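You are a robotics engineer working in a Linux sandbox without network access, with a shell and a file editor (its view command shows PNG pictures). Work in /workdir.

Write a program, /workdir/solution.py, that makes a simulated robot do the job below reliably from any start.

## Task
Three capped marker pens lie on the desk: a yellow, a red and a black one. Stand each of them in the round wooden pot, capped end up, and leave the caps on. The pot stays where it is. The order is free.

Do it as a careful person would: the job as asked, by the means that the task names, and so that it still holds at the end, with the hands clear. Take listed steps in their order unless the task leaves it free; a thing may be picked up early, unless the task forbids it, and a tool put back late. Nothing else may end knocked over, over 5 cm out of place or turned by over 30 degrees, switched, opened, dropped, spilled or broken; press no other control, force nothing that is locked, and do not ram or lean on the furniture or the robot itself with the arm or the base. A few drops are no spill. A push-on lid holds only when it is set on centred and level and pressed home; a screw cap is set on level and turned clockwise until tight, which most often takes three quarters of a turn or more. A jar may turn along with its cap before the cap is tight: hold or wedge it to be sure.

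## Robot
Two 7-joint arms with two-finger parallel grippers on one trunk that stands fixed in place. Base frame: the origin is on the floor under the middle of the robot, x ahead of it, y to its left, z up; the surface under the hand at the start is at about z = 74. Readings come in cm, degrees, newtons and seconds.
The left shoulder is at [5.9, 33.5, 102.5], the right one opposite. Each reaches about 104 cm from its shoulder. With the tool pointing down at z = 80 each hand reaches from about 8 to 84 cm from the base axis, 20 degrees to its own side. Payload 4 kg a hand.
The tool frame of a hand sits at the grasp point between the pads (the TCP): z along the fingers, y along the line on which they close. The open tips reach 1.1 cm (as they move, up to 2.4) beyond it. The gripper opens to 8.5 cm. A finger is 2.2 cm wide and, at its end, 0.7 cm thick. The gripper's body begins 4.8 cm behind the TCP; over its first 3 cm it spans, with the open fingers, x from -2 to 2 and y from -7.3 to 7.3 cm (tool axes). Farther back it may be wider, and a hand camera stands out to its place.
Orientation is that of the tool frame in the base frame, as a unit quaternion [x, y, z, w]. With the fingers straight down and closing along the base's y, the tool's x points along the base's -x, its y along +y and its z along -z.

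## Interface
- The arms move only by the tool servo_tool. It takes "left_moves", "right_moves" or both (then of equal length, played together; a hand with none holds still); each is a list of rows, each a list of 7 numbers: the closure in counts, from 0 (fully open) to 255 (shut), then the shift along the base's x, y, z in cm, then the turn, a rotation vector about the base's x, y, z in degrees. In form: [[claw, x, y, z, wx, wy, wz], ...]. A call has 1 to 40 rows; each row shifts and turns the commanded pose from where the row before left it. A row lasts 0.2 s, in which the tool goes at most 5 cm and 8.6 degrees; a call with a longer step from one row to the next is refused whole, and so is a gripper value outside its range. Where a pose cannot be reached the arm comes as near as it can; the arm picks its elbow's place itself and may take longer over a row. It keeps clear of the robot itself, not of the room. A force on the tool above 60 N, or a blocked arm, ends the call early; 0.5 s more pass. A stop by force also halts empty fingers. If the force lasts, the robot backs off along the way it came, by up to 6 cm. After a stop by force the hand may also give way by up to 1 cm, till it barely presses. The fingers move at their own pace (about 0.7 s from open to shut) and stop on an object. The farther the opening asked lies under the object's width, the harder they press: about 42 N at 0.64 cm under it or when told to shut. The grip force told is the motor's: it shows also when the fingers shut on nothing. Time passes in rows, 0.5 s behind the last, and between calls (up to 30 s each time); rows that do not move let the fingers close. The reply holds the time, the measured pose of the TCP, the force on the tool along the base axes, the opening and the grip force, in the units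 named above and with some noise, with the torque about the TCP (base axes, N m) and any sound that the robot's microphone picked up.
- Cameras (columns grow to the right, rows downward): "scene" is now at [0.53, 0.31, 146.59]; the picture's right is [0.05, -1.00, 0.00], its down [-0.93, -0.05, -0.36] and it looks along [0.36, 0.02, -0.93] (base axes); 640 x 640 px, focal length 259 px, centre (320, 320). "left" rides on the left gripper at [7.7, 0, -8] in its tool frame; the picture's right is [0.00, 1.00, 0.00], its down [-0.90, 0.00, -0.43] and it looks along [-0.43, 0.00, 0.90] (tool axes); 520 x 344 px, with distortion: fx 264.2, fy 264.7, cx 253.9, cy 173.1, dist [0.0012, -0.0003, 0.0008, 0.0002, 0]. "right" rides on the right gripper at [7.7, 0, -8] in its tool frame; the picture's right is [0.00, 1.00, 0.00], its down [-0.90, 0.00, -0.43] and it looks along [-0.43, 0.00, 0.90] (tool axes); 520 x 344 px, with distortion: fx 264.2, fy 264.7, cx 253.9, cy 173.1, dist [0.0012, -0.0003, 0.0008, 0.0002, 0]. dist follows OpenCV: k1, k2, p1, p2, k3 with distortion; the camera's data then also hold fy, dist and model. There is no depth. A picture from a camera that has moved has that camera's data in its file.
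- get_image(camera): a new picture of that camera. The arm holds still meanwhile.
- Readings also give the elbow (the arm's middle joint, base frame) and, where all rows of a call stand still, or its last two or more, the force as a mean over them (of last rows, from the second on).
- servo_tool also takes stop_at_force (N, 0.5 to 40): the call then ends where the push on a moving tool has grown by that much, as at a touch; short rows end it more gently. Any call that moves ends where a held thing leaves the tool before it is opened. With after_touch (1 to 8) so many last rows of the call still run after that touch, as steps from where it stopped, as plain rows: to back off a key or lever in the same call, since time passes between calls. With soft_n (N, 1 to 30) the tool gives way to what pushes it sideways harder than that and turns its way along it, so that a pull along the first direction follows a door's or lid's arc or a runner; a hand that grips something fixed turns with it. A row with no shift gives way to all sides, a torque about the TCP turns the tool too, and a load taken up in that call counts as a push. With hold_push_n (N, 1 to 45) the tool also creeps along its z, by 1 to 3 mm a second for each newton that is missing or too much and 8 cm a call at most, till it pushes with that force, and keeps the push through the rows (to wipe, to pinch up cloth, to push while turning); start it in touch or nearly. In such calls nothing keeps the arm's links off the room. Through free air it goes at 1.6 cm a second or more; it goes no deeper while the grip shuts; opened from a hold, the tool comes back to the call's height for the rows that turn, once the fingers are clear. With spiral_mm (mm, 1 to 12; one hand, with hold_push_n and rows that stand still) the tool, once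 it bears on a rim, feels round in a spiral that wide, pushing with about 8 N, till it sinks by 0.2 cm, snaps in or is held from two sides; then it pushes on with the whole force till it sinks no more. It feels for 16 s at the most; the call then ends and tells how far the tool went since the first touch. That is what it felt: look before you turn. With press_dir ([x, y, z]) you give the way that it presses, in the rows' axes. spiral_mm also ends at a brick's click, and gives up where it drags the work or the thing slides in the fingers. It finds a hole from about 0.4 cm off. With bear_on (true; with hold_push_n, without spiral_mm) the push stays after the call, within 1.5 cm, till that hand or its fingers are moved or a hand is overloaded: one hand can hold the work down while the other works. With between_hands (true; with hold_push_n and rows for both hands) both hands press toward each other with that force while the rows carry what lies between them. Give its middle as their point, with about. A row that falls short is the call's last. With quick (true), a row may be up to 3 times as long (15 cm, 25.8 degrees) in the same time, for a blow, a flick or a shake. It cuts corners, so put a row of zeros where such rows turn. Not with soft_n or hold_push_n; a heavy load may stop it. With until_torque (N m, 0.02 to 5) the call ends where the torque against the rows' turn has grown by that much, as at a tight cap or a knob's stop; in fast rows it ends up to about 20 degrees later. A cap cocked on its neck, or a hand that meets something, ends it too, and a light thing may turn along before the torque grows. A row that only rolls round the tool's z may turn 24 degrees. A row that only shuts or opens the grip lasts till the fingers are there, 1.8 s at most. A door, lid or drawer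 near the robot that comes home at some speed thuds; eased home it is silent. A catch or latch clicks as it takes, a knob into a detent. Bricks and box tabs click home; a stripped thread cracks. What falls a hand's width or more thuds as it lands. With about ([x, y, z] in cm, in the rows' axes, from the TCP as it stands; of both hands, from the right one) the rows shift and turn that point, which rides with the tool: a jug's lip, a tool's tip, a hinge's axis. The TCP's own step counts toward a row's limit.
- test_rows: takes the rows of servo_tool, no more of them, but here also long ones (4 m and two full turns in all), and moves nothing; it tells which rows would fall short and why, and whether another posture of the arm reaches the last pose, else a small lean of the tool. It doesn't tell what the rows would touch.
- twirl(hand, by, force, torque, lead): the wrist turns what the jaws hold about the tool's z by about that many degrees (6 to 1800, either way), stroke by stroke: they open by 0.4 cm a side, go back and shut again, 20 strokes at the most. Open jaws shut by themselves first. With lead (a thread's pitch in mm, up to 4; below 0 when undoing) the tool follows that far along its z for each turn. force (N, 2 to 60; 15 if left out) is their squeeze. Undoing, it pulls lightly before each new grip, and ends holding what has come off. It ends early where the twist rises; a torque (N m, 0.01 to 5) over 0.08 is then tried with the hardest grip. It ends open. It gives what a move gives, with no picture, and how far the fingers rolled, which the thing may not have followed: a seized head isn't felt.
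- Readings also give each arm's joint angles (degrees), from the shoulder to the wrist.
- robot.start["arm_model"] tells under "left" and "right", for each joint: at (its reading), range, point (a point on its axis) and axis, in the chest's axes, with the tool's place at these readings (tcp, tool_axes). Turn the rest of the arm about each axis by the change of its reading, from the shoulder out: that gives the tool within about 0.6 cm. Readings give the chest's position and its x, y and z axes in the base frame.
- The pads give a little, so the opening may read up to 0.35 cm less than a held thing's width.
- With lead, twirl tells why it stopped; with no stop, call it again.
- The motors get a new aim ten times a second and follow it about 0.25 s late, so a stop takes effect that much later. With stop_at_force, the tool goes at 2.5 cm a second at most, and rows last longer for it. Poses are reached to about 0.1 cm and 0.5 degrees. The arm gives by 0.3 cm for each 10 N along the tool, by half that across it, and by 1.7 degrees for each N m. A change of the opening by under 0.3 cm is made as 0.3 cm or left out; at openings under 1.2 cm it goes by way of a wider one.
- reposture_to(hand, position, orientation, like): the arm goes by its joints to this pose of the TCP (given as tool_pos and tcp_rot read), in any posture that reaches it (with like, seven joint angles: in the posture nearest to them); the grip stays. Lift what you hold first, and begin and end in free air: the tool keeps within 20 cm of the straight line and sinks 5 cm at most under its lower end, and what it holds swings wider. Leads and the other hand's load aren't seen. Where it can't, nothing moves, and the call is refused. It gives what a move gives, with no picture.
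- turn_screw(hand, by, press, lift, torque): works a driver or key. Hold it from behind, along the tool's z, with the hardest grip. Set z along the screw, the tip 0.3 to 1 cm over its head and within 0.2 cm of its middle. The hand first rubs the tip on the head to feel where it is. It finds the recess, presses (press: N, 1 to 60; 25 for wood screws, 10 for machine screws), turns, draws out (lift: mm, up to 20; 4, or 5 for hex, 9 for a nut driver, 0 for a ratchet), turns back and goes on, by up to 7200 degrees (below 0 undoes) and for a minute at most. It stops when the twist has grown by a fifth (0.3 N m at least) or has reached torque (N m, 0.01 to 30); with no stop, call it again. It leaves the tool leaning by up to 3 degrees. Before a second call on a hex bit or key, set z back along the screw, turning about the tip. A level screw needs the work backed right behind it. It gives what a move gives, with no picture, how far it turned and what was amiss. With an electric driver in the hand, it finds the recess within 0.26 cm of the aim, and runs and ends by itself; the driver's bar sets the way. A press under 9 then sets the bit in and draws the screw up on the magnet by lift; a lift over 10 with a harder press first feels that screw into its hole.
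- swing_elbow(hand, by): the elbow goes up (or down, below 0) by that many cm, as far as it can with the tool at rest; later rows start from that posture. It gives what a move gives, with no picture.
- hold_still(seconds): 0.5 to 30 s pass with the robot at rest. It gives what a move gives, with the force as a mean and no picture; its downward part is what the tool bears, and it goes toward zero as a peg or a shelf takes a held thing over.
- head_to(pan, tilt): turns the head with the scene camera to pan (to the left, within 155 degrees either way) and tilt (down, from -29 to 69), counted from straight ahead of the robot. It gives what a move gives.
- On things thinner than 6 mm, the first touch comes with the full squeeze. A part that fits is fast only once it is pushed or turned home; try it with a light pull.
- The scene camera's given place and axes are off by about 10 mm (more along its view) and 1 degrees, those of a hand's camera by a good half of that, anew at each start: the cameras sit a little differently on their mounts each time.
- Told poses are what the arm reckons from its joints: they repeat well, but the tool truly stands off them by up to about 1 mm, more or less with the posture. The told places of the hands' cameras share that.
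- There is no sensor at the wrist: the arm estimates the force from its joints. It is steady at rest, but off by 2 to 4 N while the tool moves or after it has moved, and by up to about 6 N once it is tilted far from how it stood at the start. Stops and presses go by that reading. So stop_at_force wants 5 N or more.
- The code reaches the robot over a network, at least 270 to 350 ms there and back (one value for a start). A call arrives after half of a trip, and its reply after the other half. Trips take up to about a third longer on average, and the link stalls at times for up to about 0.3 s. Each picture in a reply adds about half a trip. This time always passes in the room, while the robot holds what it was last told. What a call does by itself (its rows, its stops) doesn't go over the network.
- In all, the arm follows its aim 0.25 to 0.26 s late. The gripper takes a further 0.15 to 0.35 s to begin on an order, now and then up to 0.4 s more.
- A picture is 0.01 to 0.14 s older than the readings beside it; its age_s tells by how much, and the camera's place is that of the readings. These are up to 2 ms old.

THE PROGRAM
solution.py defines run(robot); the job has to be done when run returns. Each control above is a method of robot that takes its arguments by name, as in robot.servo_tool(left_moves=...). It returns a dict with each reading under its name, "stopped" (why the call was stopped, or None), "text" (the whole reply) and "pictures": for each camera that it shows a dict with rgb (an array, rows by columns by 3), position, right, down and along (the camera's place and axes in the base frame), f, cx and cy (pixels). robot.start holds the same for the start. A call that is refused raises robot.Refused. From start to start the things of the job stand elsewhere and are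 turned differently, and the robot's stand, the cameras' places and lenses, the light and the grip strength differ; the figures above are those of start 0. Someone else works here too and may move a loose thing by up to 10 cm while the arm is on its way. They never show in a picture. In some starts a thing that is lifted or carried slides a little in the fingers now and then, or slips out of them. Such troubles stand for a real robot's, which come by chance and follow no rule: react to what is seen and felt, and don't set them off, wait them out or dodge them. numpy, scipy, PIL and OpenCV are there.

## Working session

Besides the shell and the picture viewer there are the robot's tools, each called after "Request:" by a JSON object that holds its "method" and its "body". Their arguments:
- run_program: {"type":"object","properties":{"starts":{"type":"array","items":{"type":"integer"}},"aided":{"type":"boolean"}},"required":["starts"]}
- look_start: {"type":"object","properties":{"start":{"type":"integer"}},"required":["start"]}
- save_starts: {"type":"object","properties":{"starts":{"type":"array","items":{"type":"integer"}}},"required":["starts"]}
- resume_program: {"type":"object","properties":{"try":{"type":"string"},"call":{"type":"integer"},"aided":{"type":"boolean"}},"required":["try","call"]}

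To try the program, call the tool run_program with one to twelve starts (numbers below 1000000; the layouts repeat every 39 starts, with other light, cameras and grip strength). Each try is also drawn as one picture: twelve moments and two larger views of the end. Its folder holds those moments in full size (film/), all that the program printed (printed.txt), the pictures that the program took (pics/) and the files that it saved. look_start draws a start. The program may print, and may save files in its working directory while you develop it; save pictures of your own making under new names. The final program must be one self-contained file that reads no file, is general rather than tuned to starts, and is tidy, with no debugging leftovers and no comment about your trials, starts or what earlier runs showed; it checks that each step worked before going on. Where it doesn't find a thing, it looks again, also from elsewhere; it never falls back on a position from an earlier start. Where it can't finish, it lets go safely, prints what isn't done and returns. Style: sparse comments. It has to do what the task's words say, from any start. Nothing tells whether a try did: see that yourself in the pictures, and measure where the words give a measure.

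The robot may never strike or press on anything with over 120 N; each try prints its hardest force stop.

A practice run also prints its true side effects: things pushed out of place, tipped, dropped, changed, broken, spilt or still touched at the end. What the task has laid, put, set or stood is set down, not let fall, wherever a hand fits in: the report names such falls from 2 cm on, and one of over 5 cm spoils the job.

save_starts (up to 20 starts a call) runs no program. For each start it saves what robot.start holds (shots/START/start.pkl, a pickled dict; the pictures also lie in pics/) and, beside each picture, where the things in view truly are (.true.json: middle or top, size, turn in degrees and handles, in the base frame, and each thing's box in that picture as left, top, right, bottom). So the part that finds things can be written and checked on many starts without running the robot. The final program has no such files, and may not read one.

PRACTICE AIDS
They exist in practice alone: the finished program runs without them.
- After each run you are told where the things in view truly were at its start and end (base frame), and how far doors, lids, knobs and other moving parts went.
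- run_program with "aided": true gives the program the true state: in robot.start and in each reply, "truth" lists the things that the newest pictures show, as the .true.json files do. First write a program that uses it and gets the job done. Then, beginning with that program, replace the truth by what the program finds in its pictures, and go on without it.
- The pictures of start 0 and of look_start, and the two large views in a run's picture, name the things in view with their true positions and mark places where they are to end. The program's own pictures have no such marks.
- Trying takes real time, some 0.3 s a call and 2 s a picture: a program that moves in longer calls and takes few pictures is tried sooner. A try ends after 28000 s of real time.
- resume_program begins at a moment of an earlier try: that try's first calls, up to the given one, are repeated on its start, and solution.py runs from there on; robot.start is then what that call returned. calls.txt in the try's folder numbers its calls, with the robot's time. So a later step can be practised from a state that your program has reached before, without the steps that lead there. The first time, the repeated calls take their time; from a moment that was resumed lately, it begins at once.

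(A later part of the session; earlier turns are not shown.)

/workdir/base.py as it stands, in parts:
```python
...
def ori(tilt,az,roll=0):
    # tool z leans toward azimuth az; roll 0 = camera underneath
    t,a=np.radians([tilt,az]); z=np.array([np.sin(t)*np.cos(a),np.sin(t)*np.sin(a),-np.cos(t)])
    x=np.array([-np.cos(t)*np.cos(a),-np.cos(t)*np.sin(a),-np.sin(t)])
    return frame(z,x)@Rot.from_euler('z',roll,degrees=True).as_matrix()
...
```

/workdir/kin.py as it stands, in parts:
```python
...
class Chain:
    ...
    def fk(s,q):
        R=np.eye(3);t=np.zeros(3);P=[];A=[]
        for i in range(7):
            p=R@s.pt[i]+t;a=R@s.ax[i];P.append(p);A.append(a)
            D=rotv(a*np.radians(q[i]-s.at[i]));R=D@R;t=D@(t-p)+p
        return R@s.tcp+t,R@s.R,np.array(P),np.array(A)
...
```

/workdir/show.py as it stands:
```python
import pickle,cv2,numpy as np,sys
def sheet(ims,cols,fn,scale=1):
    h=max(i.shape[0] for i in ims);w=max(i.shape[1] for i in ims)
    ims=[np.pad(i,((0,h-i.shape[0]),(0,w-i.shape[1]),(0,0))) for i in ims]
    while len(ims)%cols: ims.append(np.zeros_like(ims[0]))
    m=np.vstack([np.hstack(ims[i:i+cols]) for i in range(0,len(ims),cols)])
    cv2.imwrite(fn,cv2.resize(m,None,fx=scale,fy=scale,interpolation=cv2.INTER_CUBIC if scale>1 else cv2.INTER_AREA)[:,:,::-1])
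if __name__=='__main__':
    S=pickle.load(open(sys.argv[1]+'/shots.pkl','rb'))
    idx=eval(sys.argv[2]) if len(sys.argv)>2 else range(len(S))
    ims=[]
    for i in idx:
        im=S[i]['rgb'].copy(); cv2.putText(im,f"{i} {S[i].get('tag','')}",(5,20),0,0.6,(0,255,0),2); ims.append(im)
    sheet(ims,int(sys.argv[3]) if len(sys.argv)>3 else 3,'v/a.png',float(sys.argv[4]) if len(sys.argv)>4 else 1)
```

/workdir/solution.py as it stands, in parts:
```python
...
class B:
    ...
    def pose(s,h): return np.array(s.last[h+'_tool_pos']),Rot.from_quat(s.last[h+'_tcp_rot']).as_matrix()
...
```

View /workdir/v/a.png

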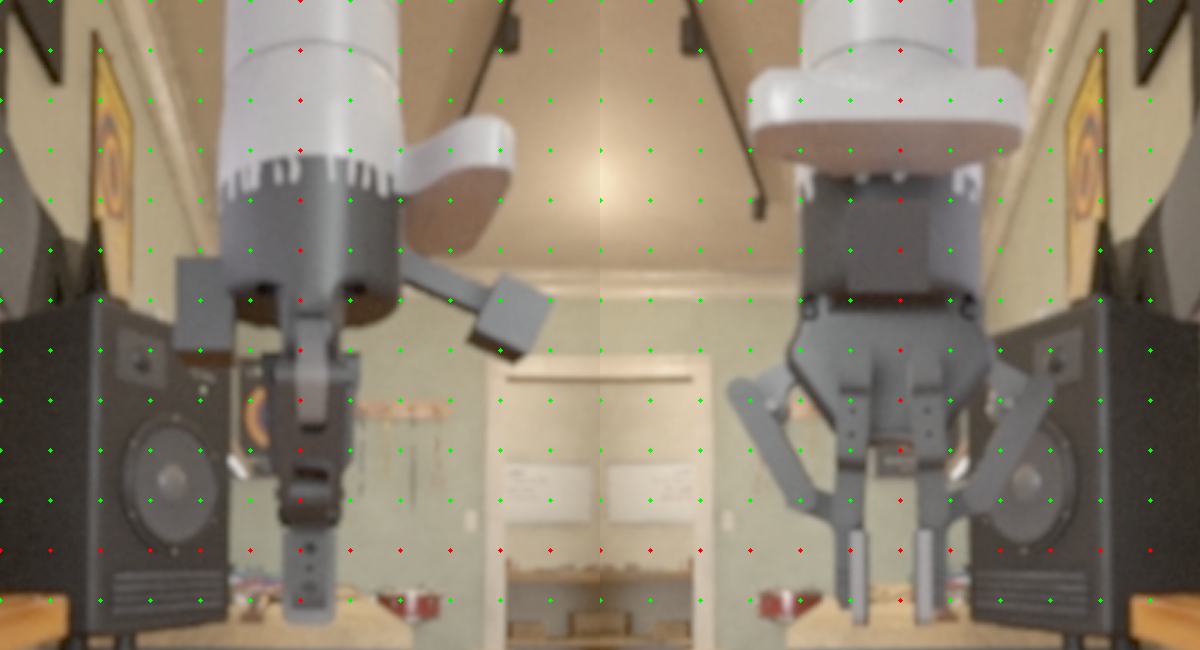

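View /workdir/v/b.png

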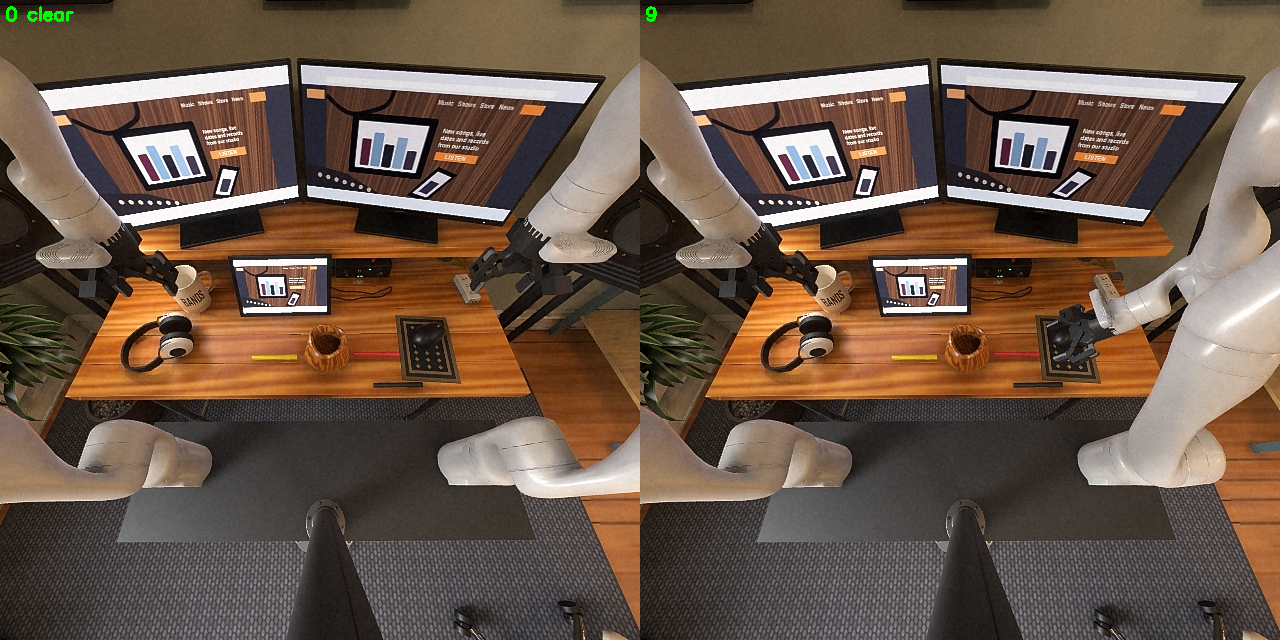

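```bash
cd /workdir; cat > kin2.py <<'E'
from base import *
from kin import Chain
import warnings; warnings.filterwarnings('ignore')
def postures(c,p,R,flip=False):
    x0,R0,P,A=c.fk(np.zeros(7)); sg=np.sign(A.sum(1))
    S=P[1];L1=P[3,2]-P[1,2];L2=P[5,2]-P[3,2];L3=x0[2]-P[5,2]
    W=np.array(p)-L3*R[:,2];d=np.linalg.norm(W-S);u=(W-S)/d
    a=(d*d+L1*L1-L2*L2)/(2*d)
    if a>=L1: return np.zeros((0,7)),np.zeros((0,3)),[]
    e1=np.array([0,0,1.])-u*u[2];e1/=np.linalg.norm(e1);e2=np.cross(u,e1)
    sw=np.radians(np.arange(-90,91,15))
    E=S+a*u+np.sqrt(L1*L1-a*a)*(np.cos(sw)[:,None]*e1+np.sin(sw)[:,None]*e2)
    zu=(E-S)/L1;zf=(W-E)/L2;y=np.cross(zu,zf);y/=np.linalg.norm(y,axis=1)[:,None]
    U=np.stack([np.cross(y,zu),y,zu],2);F=np.stack([np.cross(y,zf),y,zf],2)
    q=np.c_[Rot.from_matrix(U).as_euler('ZYZ'),np.arccos((zu*zf).sum(1)),Rot.from_matrix(F.transpose(0,2,1)@R@R0.T).as_euler('ZYZ')]
    return np.degrees(q)*sg,E,np.degrees(sw)
if __name__=='__main__':
    np.set_printoptions(precision=0)
    d=pickle.load(open('shots/0/start.pkl','rb'))
    c=Chain(d,'right')
    def show(tag,p,R):
        q,E,sw=postures(c,p,R); print(tag,p)
        for a,e,s in zip(q,E,sw):
            if s in(-60,-30,0,30,60) or abs(round(s))%30==0 and abs(s)<70: print('   ',round(s),a,e,'' if np.all(a>c.rng[:,0]+3)and np.all(a<c.rng[:,1]-3) else 'X')
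    show('black pick',[26,-27.5,76.5],ori(35,90,180))
    show('red pick',[45,-27.5,76.5],ori(35,90,180))
    show('yellow vert',[40,15,76.5],ori(0,90,180))
    show('yellow tilted a=+x',[33,15,76.5],ori(35,0,180))
    show('yellow tilted a=45',[33,15,76.5],ori(35,45,180))
    for az in(90,60,30):
        show(f'ins {az}',[36,-3,88],ori(55,az))
        show(f'ins {az}',[53,3,88],ori(55,az))
E
python3 kin2.py
```

```text
black pick [26, -27.5, 76.5]
    -60 [  13.   70.   68.  147.  -75.   88. -144.] [ 44. -25. 117.] X
    -30 [  -2.   52.   40.  147.  -78.   60. -151.] [ 39. -35. 129.] X
    0 [ -30.   44.    0.  147.  -76.   31. -161.] [ 31. -48. 133.] X
    30 [-58.  52. -40. 147.  -9.   6. 125.] [ 23. -62. 129.] X
    60 [-73.  70. -68. 147.  75.  29.  35.] [ 17. -71. 117.] X
red pick [45, -27.5, 76.5]
    -60 [ 24.  70.  67. 115. -83.  96. 175.] [ 42. -18. 117.] X
    -30 [  9.  53.  39. 115. -72.  69. 169.] [ 39. -28. 128.] 
    0 [-17.  46.  -0. 115. -52.  44. 153.] [ 35. -42. 132.] 
    30 [-43.  53. -39. 115.  -8.  29. 112.] [ 31. -56. 128.] 
    60 [-57.  70. -67. 115.  44.  39.  63.] [ 28. -67. 117.] 
yellow vert [40, 15, 76.5]
    -60 [ 83.  71.  66.  73. -64.  74.  73.] [ 11.   6. 116.] 
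    -30 [ 72.  59.  35.  73. -36.  59.  58.] [ 17.   1. 124.] 
    0 [55. 55.  0. 73.  0. 52. 35.] [ 26.  -5. 127.] 
    30 [ 38.  59. -35.  73.  36.  59.  12.] [ 35. -11. 124.] 
    60 [ 27.  71. -66.  73.  64.  74.  -3.] [ 41. -15. 116.] 
yellow tilted a=+x [33, 15, 76.5]
    -60 [114.  72.  65.  97. -48.  35. -42.] [-10.   3. 115.] 
    -30 [101.  58.  36.  97.  10.  26. -90.] [ -1.   1. 125.] 
    0 [  79.   52.   -0.   97.   59.   41. -128.] [ 12.  -1. 129.] 
    30 [  57.   58.  -36.   97.   82.   65. -139.] [ 25.  -4. 125.] 
    60 [  44.   72.  -65.   97.   98.   90. -139.] [ 35.  -6. 115.] 
yellow tilted a=45 [33, 15, 76.5]
    -60 [ 109.   70.   67.  118. -120.   43.   72.] [ -7.   4. 117.] 
    -30 [  95.   53.   39.  118. -143.   20.  109.] [  3.  -0. 128.] 
    0 [  68.   45.   -0.  118.  141.   21. -162.] [ 17.  -6. 132.] 
    30 [  41.   53.  -39.  118.  120.   44. -127.] [ 31. -11. 128.] 
    60 [  27.   70.  -67.  118.  119.   69. -110.] [ 41. -16. 117.] 
ins 90 [36, -3, 88]
    -60 [ 56.  64.  74. 134. -97. 114. -18.] [ 27.  -2. 121.] 
    -30 [ 42.  45.  45. 134. -94.  84. -15.] [ 28. -14. 132.] 
    0 [ 10.  36.  -0. 134. -92.  54. -13.] [ 30. -29. 137.] 
    30 [-22.  45. -45. 134. -91.  24. -12.] [ 33. -45. 132.] 
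    60 [-36.  64. -74. 134.  89.   6. 171.] [ 37. -56. 121.] 
ins 90 [53, 3, 88]
    -60 [  50.   68.   69.   99. -110.  105.  -46.] [ 31.  -4. 118.] 
    -30 [ 37.  53.  39.  99. -94.  80. -41.] [ 33. -13. 128.] 
    0 [ 13.  46.  -0.  99. -78.  55. -43.] [ 36. -27. 132.] 
    30 [-10.  53. -39.  99. -50.  31. -59.] [ 39. -40. 128.] 
    60 [ -23.   68.  -69.   99.   16.   23. -115.] [ 42. -49. 118.] 
ins 60 [36, -3, 88]
    -60 [  70.   62.   75.  154. -123.  104.  -34.] [ 19.   1. 122.] X
    -30 [  57.   44.   45.  154. -132.   81.  -17.] [ 22.  -9. 133.] X
    0 [  26.   35.   -0.  154. -149.   63.    6.] [ 28. -23. 137.] X
    30 [  -4.   44.  -45.  154. -176.   54.   38.] [ 35. -36. 133.] X
    60 [-17.  62. -75. 154. 155.  60.  71.] [ 42. -45. 122.] X
ins 60 [53, 3, 88]
    -60 [  66.   65.   72.  121. -128.   87.  -58.] [ 21.   1. 120.] 
    -30 [  53.   47.   43.  121. -124.   64.  -41.] [ 25.  -9. 131.] 
    0 [  23.   39.   -0.  121. -130.   40.  -19.] [ 30. -23. 135.] 
    30 [  -7.   47.  -43.  121. -163.   23.   28.] [ 37. -37. 131.] 
    60 [-20.  65. -72. 121. 142.  29.  96.] [ 42. -47. 120.] 
ins 30 [36, -3, 88]
    -60 [ 110.   62.   75.  153. -156.   57.  -72.] [ -7.   1. 122.] X
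    -30 [ 97.  44.  46. 153. 174.  52. -38.] [  3.  -5. 133.] X
    0 [ 66.  35.   0. 153. 147.  62.  -6.] [ 16. -11. 137.] X
    30 [ 35.  44. -46. 153. 130.  81.  17.] [ 30. -17. 133.] X
    60 [ 22.  62. -75. 153. 122. 104.  33.] [ 41. -20. 122.] X
ins 30 [53, 3, 88]
    -60 [  88.   65.   73.  126. -144.   51.  -80.] [  7.   4. 121.] 
    -30 [  74.   46.   44.  126. -165.   38.  -42.] [ 14.  -4. 132.] 
    0 [ 44.  37.  -0. 126. 162.  39.   6.] [ 25. -16. 136.] 
    30 [ 13.  46. -44. 126. 142.  53.  42.] [ 35. -27. 132.] 
    60 [ -1.  65. -73. 126. 137.  73.  67.] [ 44. -34. 121.] 
```

```bash
cd /workdir; mkdir -p src; cat > src/a_head.py <<'E'
"""Stand the three capped marker pens in the wooden pot, capped end up.

Lengths are in cm and angles in degrees, in the robot's base frame unless named otherwise.
"""
import warnings
from dataclasses import dataclass

import cv2
import numpy as np
from scipy import ndimage
from scipy.optimize import least_squares
from scipy.spatial.transform import Rotation

warnings.filterwarnings("ignore", message="Gimbal lock")

DESK = 74.0
UP = np.array([0.0, 0.0, 1.0])

COLOURS = ("black", "red", "yellow")
PEN_LENGTH, CAP_LENGTH = 14.0, 4.0
BODY_RADIUS, CAP_RADIUS = 0.67, 0.8
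PEN_Z = DESK + 0.75

POT_FLOOR, POT_TOP = DESK + 1.2, DESK + 10.3
POT_BELLY, POT_RIM = 6.7, 5.6


def unit(v):
    v = np.asarray(v, float)
    return v / np.linalg.norm(v, axis=-1, keepdims=True)


def heading(angle):
    return np.array([np.cos(np.radians(angle)), np.sin(np.radians(angle)), 0.0])


def bearing(v):
    return np.degrees(np.arctan2(v[1], v[0]))


def wrap(angle):
    return (angle + 180.0) % 360.0 - 180.0


def turn(vector):
    return Rotation.from_rotvec(vector, degrees=True).as_matrix()


def turn_between(start, end):
    return Rotation.from_matrix(end @ start.T).as_rotvec(degrees=True)


def attitude(lean, toward, roll=0.0):
    """Tool axes with the fingers leaning from straight down toward a bearing; unrolled, the camera is underneath."""
    down = np.diag([-1.0, 1.0, -1.0])
    return turn(UP * toward) @ turn([0.0, -lean, 0.0]) @ down @ turn(UP * roll)
E
cat > src/b_arm.py <<'E'


class Kinematics:
    """One arm's geometry, from the model that the robot reports."""

    def __init__(self, start, side):
        model = start["arm_model"][side]
        origin, axes = np.array(start["chest position"]), np.array(start["chest axes"])
        self.at = np.array(model["at"])
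        self.low, self.high = np.array(model["range"]).T
        self.points = origin + np.array(model["point"]) @ axes
        self.axes = unit(np.array(model["axis"]) @ axes)
        self.tcp = origin + np.array(model["tcp"]) @ axes
        self.rot = Rotation.from_matrix((np.array(model["tool_axes"]) @ axes).T).as_matrix()
        self.outward = np.sign(self.points[1, 1])
        tcp, self.rot_zero, points, axes = self.forward(np.zeros(7))
        self.signs = np.sign(axes.sum(axis=1))
        self.shoulder = points[1]
        self.upper, self.fore, self.hand = np.diff([*points[1::2, 2], tcp[2]])

    def forward(self, joints):
        """TCP, tool axes, and each joint's place and axis."""
        steps = turn(self.axes * (joints - self.at)[:, None])
        rot, shift, points, axes = np.eye(3), np.zeros(3), [], []
        for step, point, axis in zip(steps, self.points, self.axes):
            points.append(rot @ point + shift)
            axes.append(rot @ axis)
            rot = rot @ step
            shift = points[-1] - rot @ point
        return rot @ self.tcp + shift, rot @ self.rot, np.array(points), np.array(axes)

    def refine(self, joints, pos, rot):
        """The joint angles next to these that reach the pose."""
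        for _ in range(40):
            tcp, axes_now, points, axes = self.forward(joints)
            error = np.r_[(pos - tcp) / 30, np.radians(turn_between(axes_now, rot))]
            if np.linalg.norm(error) < 5e-4:
                return joints
            jac = np.vstack([np.cross(axes, tcp - points).T / 30, axes.T])
            step = jac.T @ np.linalg.solve(jac @ jac.T + 1e-3 * np.eye(6), error)
            joints = joints + np.degrees(step) * min(1.0, 0.25 / np.abs(step).max())
        return None

    def room(self, joints):
        return np.minimum(joints - self.low, self.high - joints).min(axis=-1)

    def postures(self, pos, rot, near=None):
        """(cost, joints) of the elbow-up postures that reach a pose, best first."""
        wrist = pos - self.hand * rot[:, 2]
        span = np.linalg.norm(wrist - self.shoulder)
        if span > self.upper + self.fore - 1.5 or span < 15:
            return []
        line = (wrist - self.shoulder) / span
        along = (span ** 2 + self.upper ** 2 - self.fore ** 2) / (2 * span)
        top = unit(UP - line * line[2])
        side = np.cross(top, line) * self.outward
        swivel = np.arange(-40.0, 61.0, 10.0)
        ring = np.outer(np.cos(np.radians(swivel)), top) + np.outer(np.sin(np.radians(swivel)), side)
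        elbow = self.shoulder + along * line + np.sqrt(self.upper ** 2 - along ** 2) * ring
        upper, fore = unit(elbow - self.shoulder), unit(wrist - elbow)
        hinge = unit(np.cross(upper, fore))
        first = np.stack([np.cross(hinge, upper), hinge, upper], axis=2)
        rest = np.stack([np.cross(hinge, fore), hinge, fore], axis=1) @ rot @ self.rot_zero.T
        joints = self.signs * np.c_[Rotation.from_matrix(first).as_euler("ZYZ", degrees=True),
                                    np.degrees(np.arccos((upper * fore).sum(axis=1))),
                                    Rotation.from_matrix(rest).as_euler("ZYZ", degrees=True)]
        room = self.room(joints)
        cost = (((swivel - 10) / 40) ** 2 + (np.maximum(0, 20 - room) / 12) ** 2
                + (np.maximum(0, 30 - joints[:, 5]) / 12) ** 2)
        if near is not None:
            cost += ((joints - near) ** 2).sum(axis=1) / 150 ** 2
        beside = elbow[:, 1] * self.outward
        fine = (room > 5) & (beside < 62) & (np.hypot(elbow[:, 0], elbow[:, 1]) > 22) & (elbow[:, 2] > DESK + 35)
        return [(cost[i], joints[i]) for i in np.argsort(cost) if fine[i]]
E
cat > exp1.py <<'E'

import pickle,time
np.set_printoptions(precision=2,suppress=True,linewidth=200)
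def run(robot):
    st=dict(robot.start); shots=[]
    K={s:Kinematics(st,s) for s in('left','right')}
    def rep(side,p,R):
        k=K[side]; p=np.array(p,float); q0=np.array(st[side+'_joint angles'])
        c=k.postures(p,R,q0)
        if not c: print('no posture',p); return
        q=k.refine(c[0][1],p,R); t=st['time_s']
        try: o=robot.reposture_to(hand=side,position=p.tolist(),orientation=Rotation.from_matrix(R).as_quat().tolist(),like=q.tolist())
        except robot.Refused as e: print('refused',e,q0,q); return
        st.update(o); Q=Rotation.from_quat(o[side+'_tcp_rot']).as_matrix()
        print(side,p,'err',o[side+'_tool_pos']-p,turn_between(Q,R),'q',q,'dq',o[side+'_joint angles']-q,'max',np.abs(q-q0).max().round(),'dt',round(o['time_s']-t,1),o['stopped'])
    def shot(cam,tag=''):
        o=robot.get_image(camera=cam); st.update(o); p=dict(o['pictures'][cam]); p['cam']=cam;p['tag']=tag
        p['state']={k:v for k,v in st.items() if k not in('pictures','text','arm_model')}; shots.append(p)
    for s,g in(('left',1),('right',-1)):
        rep(s,[40,g*38,110],attitude(0,g*35))
    robot.head_to(pan=0,tilt=58); shot('scene')
    for p,a in [([34,-30,102],(0,-40)),([33,-20,104],(0,-20)),([45,-14,104],(-20,-10)),([33,-4,104],(0,0)),([45,4,102],(-20,10)),([33,14,102],(0,10)),([38,-8,100],(0,-100)),([38,-14,100],(0,-170))]:
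        rep('right',p,attitude(*a)); shot('right')
    rep('right',[40,-38,110],attitude(0,-35))
    for p,a in [([34,30,102],(0,40)),([33,20,104],(0,20)),([45,14,104],(-20,10)),([33,4,104],(0,0)),([38,8,100],(0,100))]:
        rep('left',p,attitude(*a)); shot('left')
    pickle.dump(shots,open('shots.pkl','wb'))
E
cat src/a_head.py src/b_arm.py exp1.py > solution.py
```

```text
(no output)
```

Request:
{"method": "run_program", "body": {"starts": [16], "aided": true}}

```text
start 16: the program ran to its end; ended at 83 s after 31 calls; force stops 0; side effects: none; picture: runs/005_start16/film.png
truly, at the start (base frame, cm): marker pen middle [35.0, 10.9, 74.7], turned 0.0 degrees; pen pot top [43.0, 0.0, 75.2], turned 0.0 degrees; marker pen middle [35.8, -20.5, 74.7], turned -1.0 degrees; marker pen middle [25.9, -25.6, 74.7], turned 0.0 degrees; tablet computer middle [55.7, 7.7, 84.1], turned -89.0 degrees; burl pen pot middle [43.0, 0.0, 79.1], turned 0.0 degrees; computer mouse middle [42.4, -39.1, 76.5], turned -150.0 degrees; near screen middle [71.7, -28.5, 113.6], turned -103.0 degrees; far screen middle [71.2, 26.7, 113.6], turned -74.0 degrees; marker cap middle [35.0, 5.0, 74.8], turned 0.0 degrees; mouse mat middle [38.4, -37.6, 74.1], turned -4.0 degrees; toy elephant middle [70.4, -23.4, 84.7], turned -70.0 degrees; marker cap middle [35.7, -26.4, 74.8], turned -1.0 degrees; audio interface monitor knob middle [66.1, -26.0, 78.2], turned to 135.0 degrees (shut 0.0, open 270.0); mug middle [57.8, 38.2, 80.8], turned -55.0 degrees; audio interface gain knob middle [66.1, -14.0, 78.2], turned to 0.0 degrees (shut 0.0, open 270.0)
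truly, at the end (base frame, cm): marker pen middle [35.0, 10.9, 74.7], turned 0.0 degrees; pen pot top [43.0, 0.0, 75.2], turned 0.0 degrees; marker pen middle [35.8, -20.5, 74.7], turned -1.0 degrees; marker pen middle [25.9, -25.6, 74.7], turned 0.0 degrees; burl pen pot middle [43.0, 0.0, 79.1], turned 0.0 degrees; tablet computer middle [55.7, 7.7, 84.1], turned -89.0 degrees; marker cap middle [35.0, 5.0, 74.8], turned 0.0 degrees; near screen middle [71.7, -28.5, 113.6], turned -103.0 degrees; computer mouse middle [42.4, -39.1, 76.5], turned -150.0 degrees; mouse mat middle [38.4, -37.6, 74.1], turned -4.0 degrees; marker cap middle [35.7, -26.4, 74.8], turned -1.0 degrees; marker cap middle [25.9, -31.5, 74.8], turned 0.0 degrees; headphones middle [39.1, 46.5, 78.6], turned -160.0 degrees; far screen middle [71.2, 26.7, 113.6], turned -74.0 degrees; interface lead middle [60.8, -15.3, 74.5]; audio interface gain knob middle [66.1, -14.0, 78.2], turned to 0.0 degrees (shut 0.0, open 270.0)
truly, parts that move: audio interface monitor knob turns from 0 (shut) to 270 (open) degrees: 135 at the start, 135 to 135 on the way, 135 at the end; audio interface gain knob turns from 0 (shut) to 270 (open) degrees: 0 at the start, 0 to 0 on the way, 0 at the end; audio interface phantom switch turns from 0 (shut) to 50 (open) degrees: -0 at the start, -0 to -0 on the way, -0 at the end
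11.59  -2.03  68.43 139.34] dq [-1.67 -0.41 -0.96 -0.09 -0.57  0.17  0.76] max 89.0 dt 6.9 None
right [ 33. -20. 104.] err [ 0.01 -0.02  0.02] [0.25 0.07 0.28] q [-48.66   8.3  -81.23 106.23   8.59  72.68 124.95] dq [ 0.76  0.1   0.43 -0.13  0.31  0.22 -0.65] max 41.0 dt 3.2 None
right [ 45. -14. 104.] err [-0.01  0.04 -0.01] [-0.   -0.23  0.01] q [  1.85  34.17 -32.13  68.95   4.26  96.53 138.25] dq [ 0.15  0.03  0.33 -0.15 -0.16  0.17  0.15] max 50.0 dt 3.7 None
right [ 33.  -4. 104.] err [-0.07  0.02  0.01] [0.11 0.11 0.  ] q [ 23.    15.42 -31.    92.12   8.16  74.73 124.75] dq [-0.8   0.18 -1.4  -0.12  0.54  0.17 -0.75] max 23.0 dt 2.6 None
right [ 45.   4. 102.] err [-0.02  0.01  0.  ] [0.03 0.11 0.32] q [ 34.19  48.98 -12.03  40.23  -1.93 108.26 146.17] dq [-0.49  0.12 -1.87  0.07  1.33 -0.06 -0.97] max 52.0 dt 3.8 None
right [ 33.  14. 102.] err [0.01 0.05 0.  ] [ 0.11  0.01 -0.1 ] q [ 51.96  34.39 -15.49  64.84   8.76  81.86 123.91] dq [ 1.14 -0.09  2.19 -0.14 -1.16  0.04  0.99] max 26.0 dt 2.8 None
right [ 38.  -8. 100.] err [0.01 0.03 0.04] [0.25 0.06 0.23] q [37.93 15.92  0.19 96.53 -0.06 67.55 42.28] dq [-0.33  0.08 -0.59 -0.23  0.36  0.15 -0.58] max 83.0 dt 5.6 None
right [ 38. -14. 100.] err [0.01 0.02 0.03] [-0.34 -0.03 -0.21] q [ 30.7   11.6    0.29 102.35  -0.06  66.06 -20.39] dq [ 1.2  -0.1   1.71 -0.05 -0.64 -0.06  0.79] max 62.0 dt 4.6 None
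right [ 40. -38. 110.] err [ 0.06 -0.01  0.  ] [-0.07 -0.22  0.17] q [ -8.15   4.24   0.5   92.16  -0.04  83.6  153.65] dq [ 2.75  0.16  3.1  -0.16 -0.36  0.3   0.25] max 173.0 dt 10.1 None
left [ 34.  30. 102.] err [0.03 0.03 0.04] [-0.12  0.32  0.23] q [-88.03  -1.88 -89.48 111.58  -2.02  68.43 139.3 ] dq [ 3.73 -0.52  4.08  0.02 -0.38 -0.13  0.7 ] max 88.0 dt 5.0 None
left [ 33.  20. 104.] err [ 0.01  0.   -0.01] [-0.13  0.09 -0.04] q [-48.55   8.29 -81.15 106.22   8.59  72.68 124.93] dq [ 0.35 -0.09  0.25 -0.02  0.11  0.12 -0.13] max 36.0 dt 3.2 None
left [ 45.  14. 104.] err [-0.03 -0.06 -0.02] [-0.05 -0.12 -0.24] q [  1.88  34.17 -32.14  68.95   4.27  96.53 138.23] dq [ 0.12  0.03  0.24 -0.05 -0.17  0.07 -0.23] max 50.0 dt 3.7 None
left [ 33.   4. 104.] err [-0.02  0.04  0.02] [0.   0.11 0.11] q [ 23.04  15.42 -31.    92.11   8.17  74.74 124.72] dq [-0.64 -0.02 -0.9  -0.01  0.33  0.06 -0.32] max 23.0 dt 2.7 None
left [ 38.   8. 100.] err [0.02 0.   0.  ] [ 0.09 -0.07 -0.14] q [ 17.26  18.23 -27.44  95.77   8.94  68.17  33.15] dq [ 0.14 -0.03  0.34 -0.07 -0.24  0.03  0.15] max 91.0 dt 6.0 None
```

```bash
cd /workdir; python3 show.py runs/005_start16 "[1,2,3,4,5,6,7,8,9]" 3 0.9
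```

```text
(no output)
```

View /workdir/v/a.png

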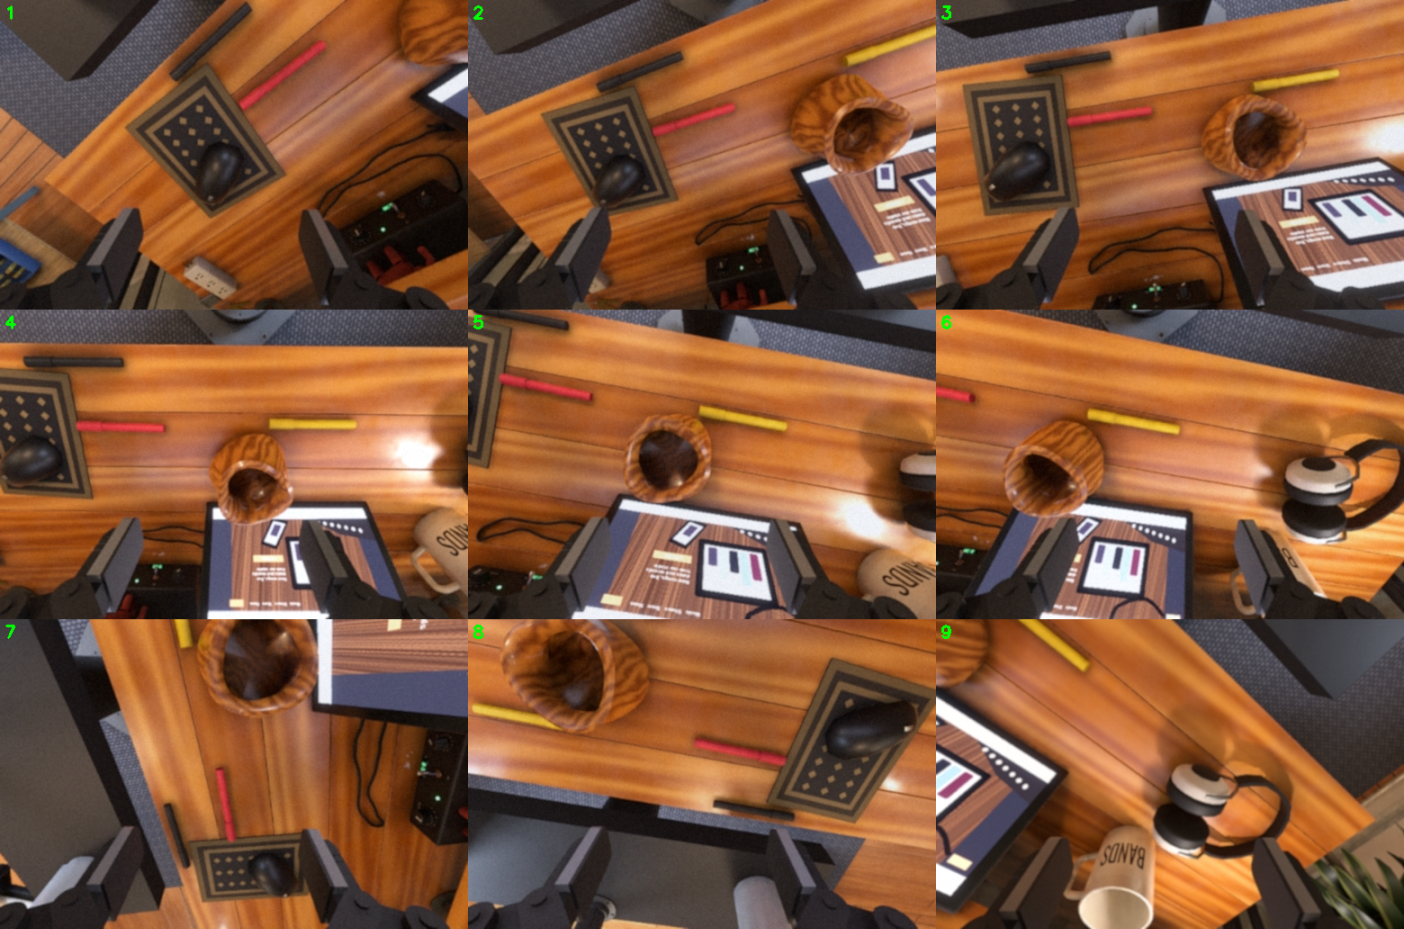

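View /workdir/runs/005_start16/film.png

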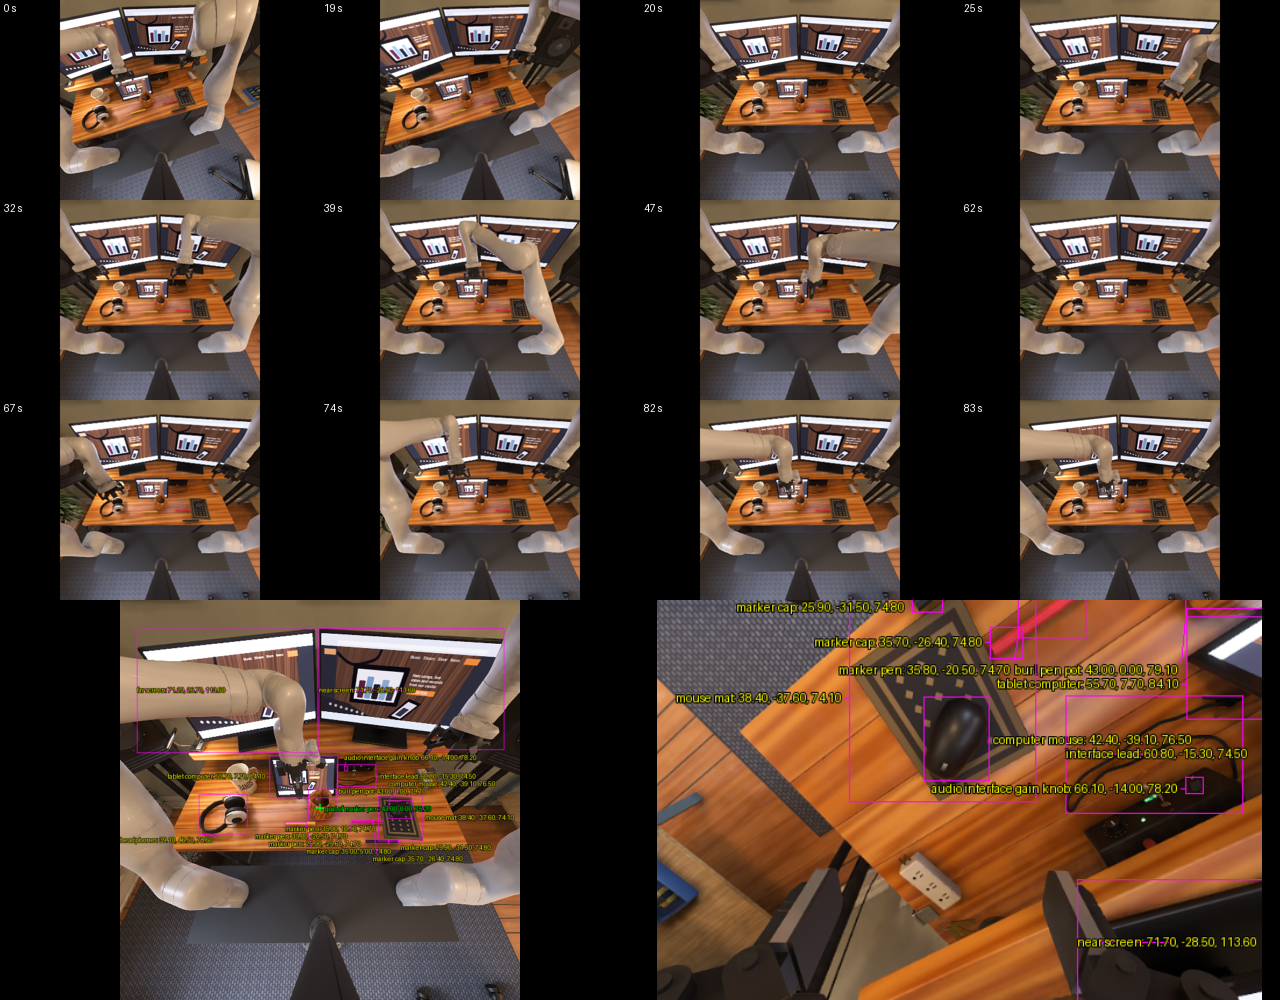

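```bash
cd /workdir; cat > src/c_view.py <<'E'


class View:
    """A picture with its camera; `mount` is the camera's shift and turn from where it is said to be."""

    def __init__(self, picture, camera):
        self.camera = camera
        self.rgb = np.ascontiguousarray(picture["rgb"], dtype=np.uint8)
        self.focal = np.array([picture["f"], picture.get("fy", picture["f"])], float)
        self.centre = np.array([picture["cx"], picture["cy"]], float) - PIXEL_OFFSET
        if picture.get("dist") is not None:
            matrix = np.array([[self.focal[0], 0, self.centre[0]], [0, self.focal[1], self.centre[1]], [0, 0, 1]])
            self.rgb = cv2.undistort(self.rgb, matrix, np.array(picture["dist"], float))
        self.told_pos = np.array(picture["position"], float)
        self.told_rot = Rotation.from_matrix(np.c_[picture["right"], picture["down"], picture["along"]]).as_matrix()
        self.clear = np.ones(self.rgb.shape[:2], np.uint8)
        self.place(np.zeros(6))

    def place(self, mount):
        self.pos = self.told_pos + self.told_rot @ mount[:3]
        self.rot = self.told_rot @ turn(mount[3:])

    def project(self, points):
        local = (points - self.pos) @ self.rot
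        return self.centre + self.focal * local[..., :2] / np.maximum(local[..., 2:], 1e-3)

    def rays(self, pixels):
        flat = (np.asarray(pixels, float) - self.centre) / self.focal
        return unit(np.concatenate([flat, np.ones_like(flat[..., :1])], axis=-1) @ self.rot.T)

    def on_level(self, pixels, z):
        rays = self.rays(pixels)
        return self.pos + rays * ((z - self.pos[2]) / rays[..., 2:])

    def sample(self, image, points, interpolation=cv2.INTER_LINEAR):
        """An image of this view, read at a 2-D array of points in space."""
        pixels = np.clip(self.project(points), -9, 9999).astype(np.float32)
        return cv2.remap(image, pixels, None, interpolation)

    def sees(self, points):
        return self.sample(self.clear, points, cv2.INTER_NEAREST) > 0


def meet(pos_a, rays_a, pos_b, rays_b):
    """Where two bundles of rays come closest, and the angle in radians by which they miss."""
    cos = (rays_a * rays_b).sum(axis=-1)
    base = pos_b - pos_a
    on_a, on_b = (rays_a * base).sum(axis=-1), (rays_b * base).sum(axis=-1)
    spread = np.maximum(1 - cos ** 2, 1e-6)
    far_a, far_b = (on_a - cos * on_b) / spread, (cos * on_a - on_b) / spread
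    miss = (np.cross(rays_a, rays_b) * base).sum(axis=-1) / np.sqrt(spread)
    middle = (pos_a + far_a[..., None] * rays_a + pos_b + far_b[..., None] * rays_b) / 2
    return middle, miss / np.maximum(np.hypot(far_a, far_b), 1.0)
E
sed -i 's/^DESK = 74.0/PIXEL_OFFSET = 0.5\nDESK = 74.0/' src/a_head.py
cat > dev.py <<'E'
import glob,pickle,time,sys
for f in sorted(glob.glob('/workdir/src/[a-y]_*.py')): exec(compile(open(f).read(),f,'exec'))
from show import sheet
np.set_printoptions(precision=2,suppress=True,linewidth=200)
E
cat > t1.py <<'E'
exec(open('dev.py').read())
S=pickle.load(open('runs/005_start16/shots.pkl','rb'))
sift=cv2.SIFT_create(contrastThreshold=0.015)
def feats(v):
    g=cv2.cvtColor(v.rgb,cv2.COLOR_RGB2GRAY); m=np.ones_like(g); m[215:,:170]=0;m[215:,330:]=0
    k,d=sift.detectAndCompute(g,m); return np.array([x.pt for x in k])-0.25,np.sqrt(d/d.sum(1,keepdims=True))
for cam,sel in [('right',range(1,9)),('right',range(1,7)),('right',[1,2,3,4,7]),('left',range(9,14))]:
    V=[View(S[i],cam) for i in sel]; F=[feats(v) for v in V]; M=[]
    for i in range(len(V)):
        for j in range(i):
            mm=cv2.BFMatcher().knnMatch(F[i][1],F[j][1],k=2)
            g=np.array([(a.queryIdx,a.trainIdx) for a,b in mm if a.distance<0.8*b.distance]).reshape(-1,2)
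            a,b=F[i][0][g[:,0]],F[j][0][g[:,1]]
            P,e=meet(V[i].pos,V[i].rays(a),V[j].pos,V[j].rays(b)); ok=(abs(e)<0.04)&(P[:,2]>68)&(P[:,2]<98)
            if ok.any(): M.append((i,j,a[ok],b[ok]))
    def res(m,pts=False):
        for v in V: v.place(m)
        r=[meet(V[i].pos,V[i].rays(a),V[j].pos,V[j].rays(b)) for i,j,a,b in M]
        if pts: return np.vstack([x[0] for x in r])
        return np.r_[np.concatenate([x[1] for x in r])*264,m/0.6*0.3]
    m=np.zeros(6)
    for sc in(3,1,0.5): o=least_squares(res,m,loss='cauchy',f_scale=sc); m=o.x
    r=o.fun[:-6];P=res(m,True);ok=abs(r)<1
    z=P[ok,2]; z=z[abs(z-74.1)<1]
    print(cam,len(r),ok.sum(),'mount',m,'sd',0.4*np.sqrt(np.diag(np.linalg.inv(o.jac.T@o.jac))),'med',np.median(abs(r)).round(2),'z',len(z),np.percentile(z,[25,50,75]))
E
python3 t1.py
```

```text
right 1426 1044 mount [ 0.33 -0.67 -1.06 -0.15  0.08 -0.67] sd [0.02 0.03 0.03 0.05 0.03 0.02] med 0.39 z 645 [73.86 74.11 74.27]
right 901 694 mount [ 0.16 -0.75 -1.05 -0.32  0.03 -0.47] sd [0.07 0.12 0.07 0.12 0.04 0.06] med 0.3 z 405 [73.83 74.06 74.23]
right 744 570 mount [ 0.28 -0.65 -1.03 -0.11  0.13 -0.74] sd [0.05 0.06 0.05 0.08 0.05 0.03] med 0.33 z 405 [73.91 74.11 74.26]
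left 609 483 mount [ 0.35 -0.42  0.47  0.81 -0.79  0.1 ] sd [0.04 0.05 0.05 0.08 0.06 0.03] med 0.28 z 101 [73.86 74.1  74.55]
```

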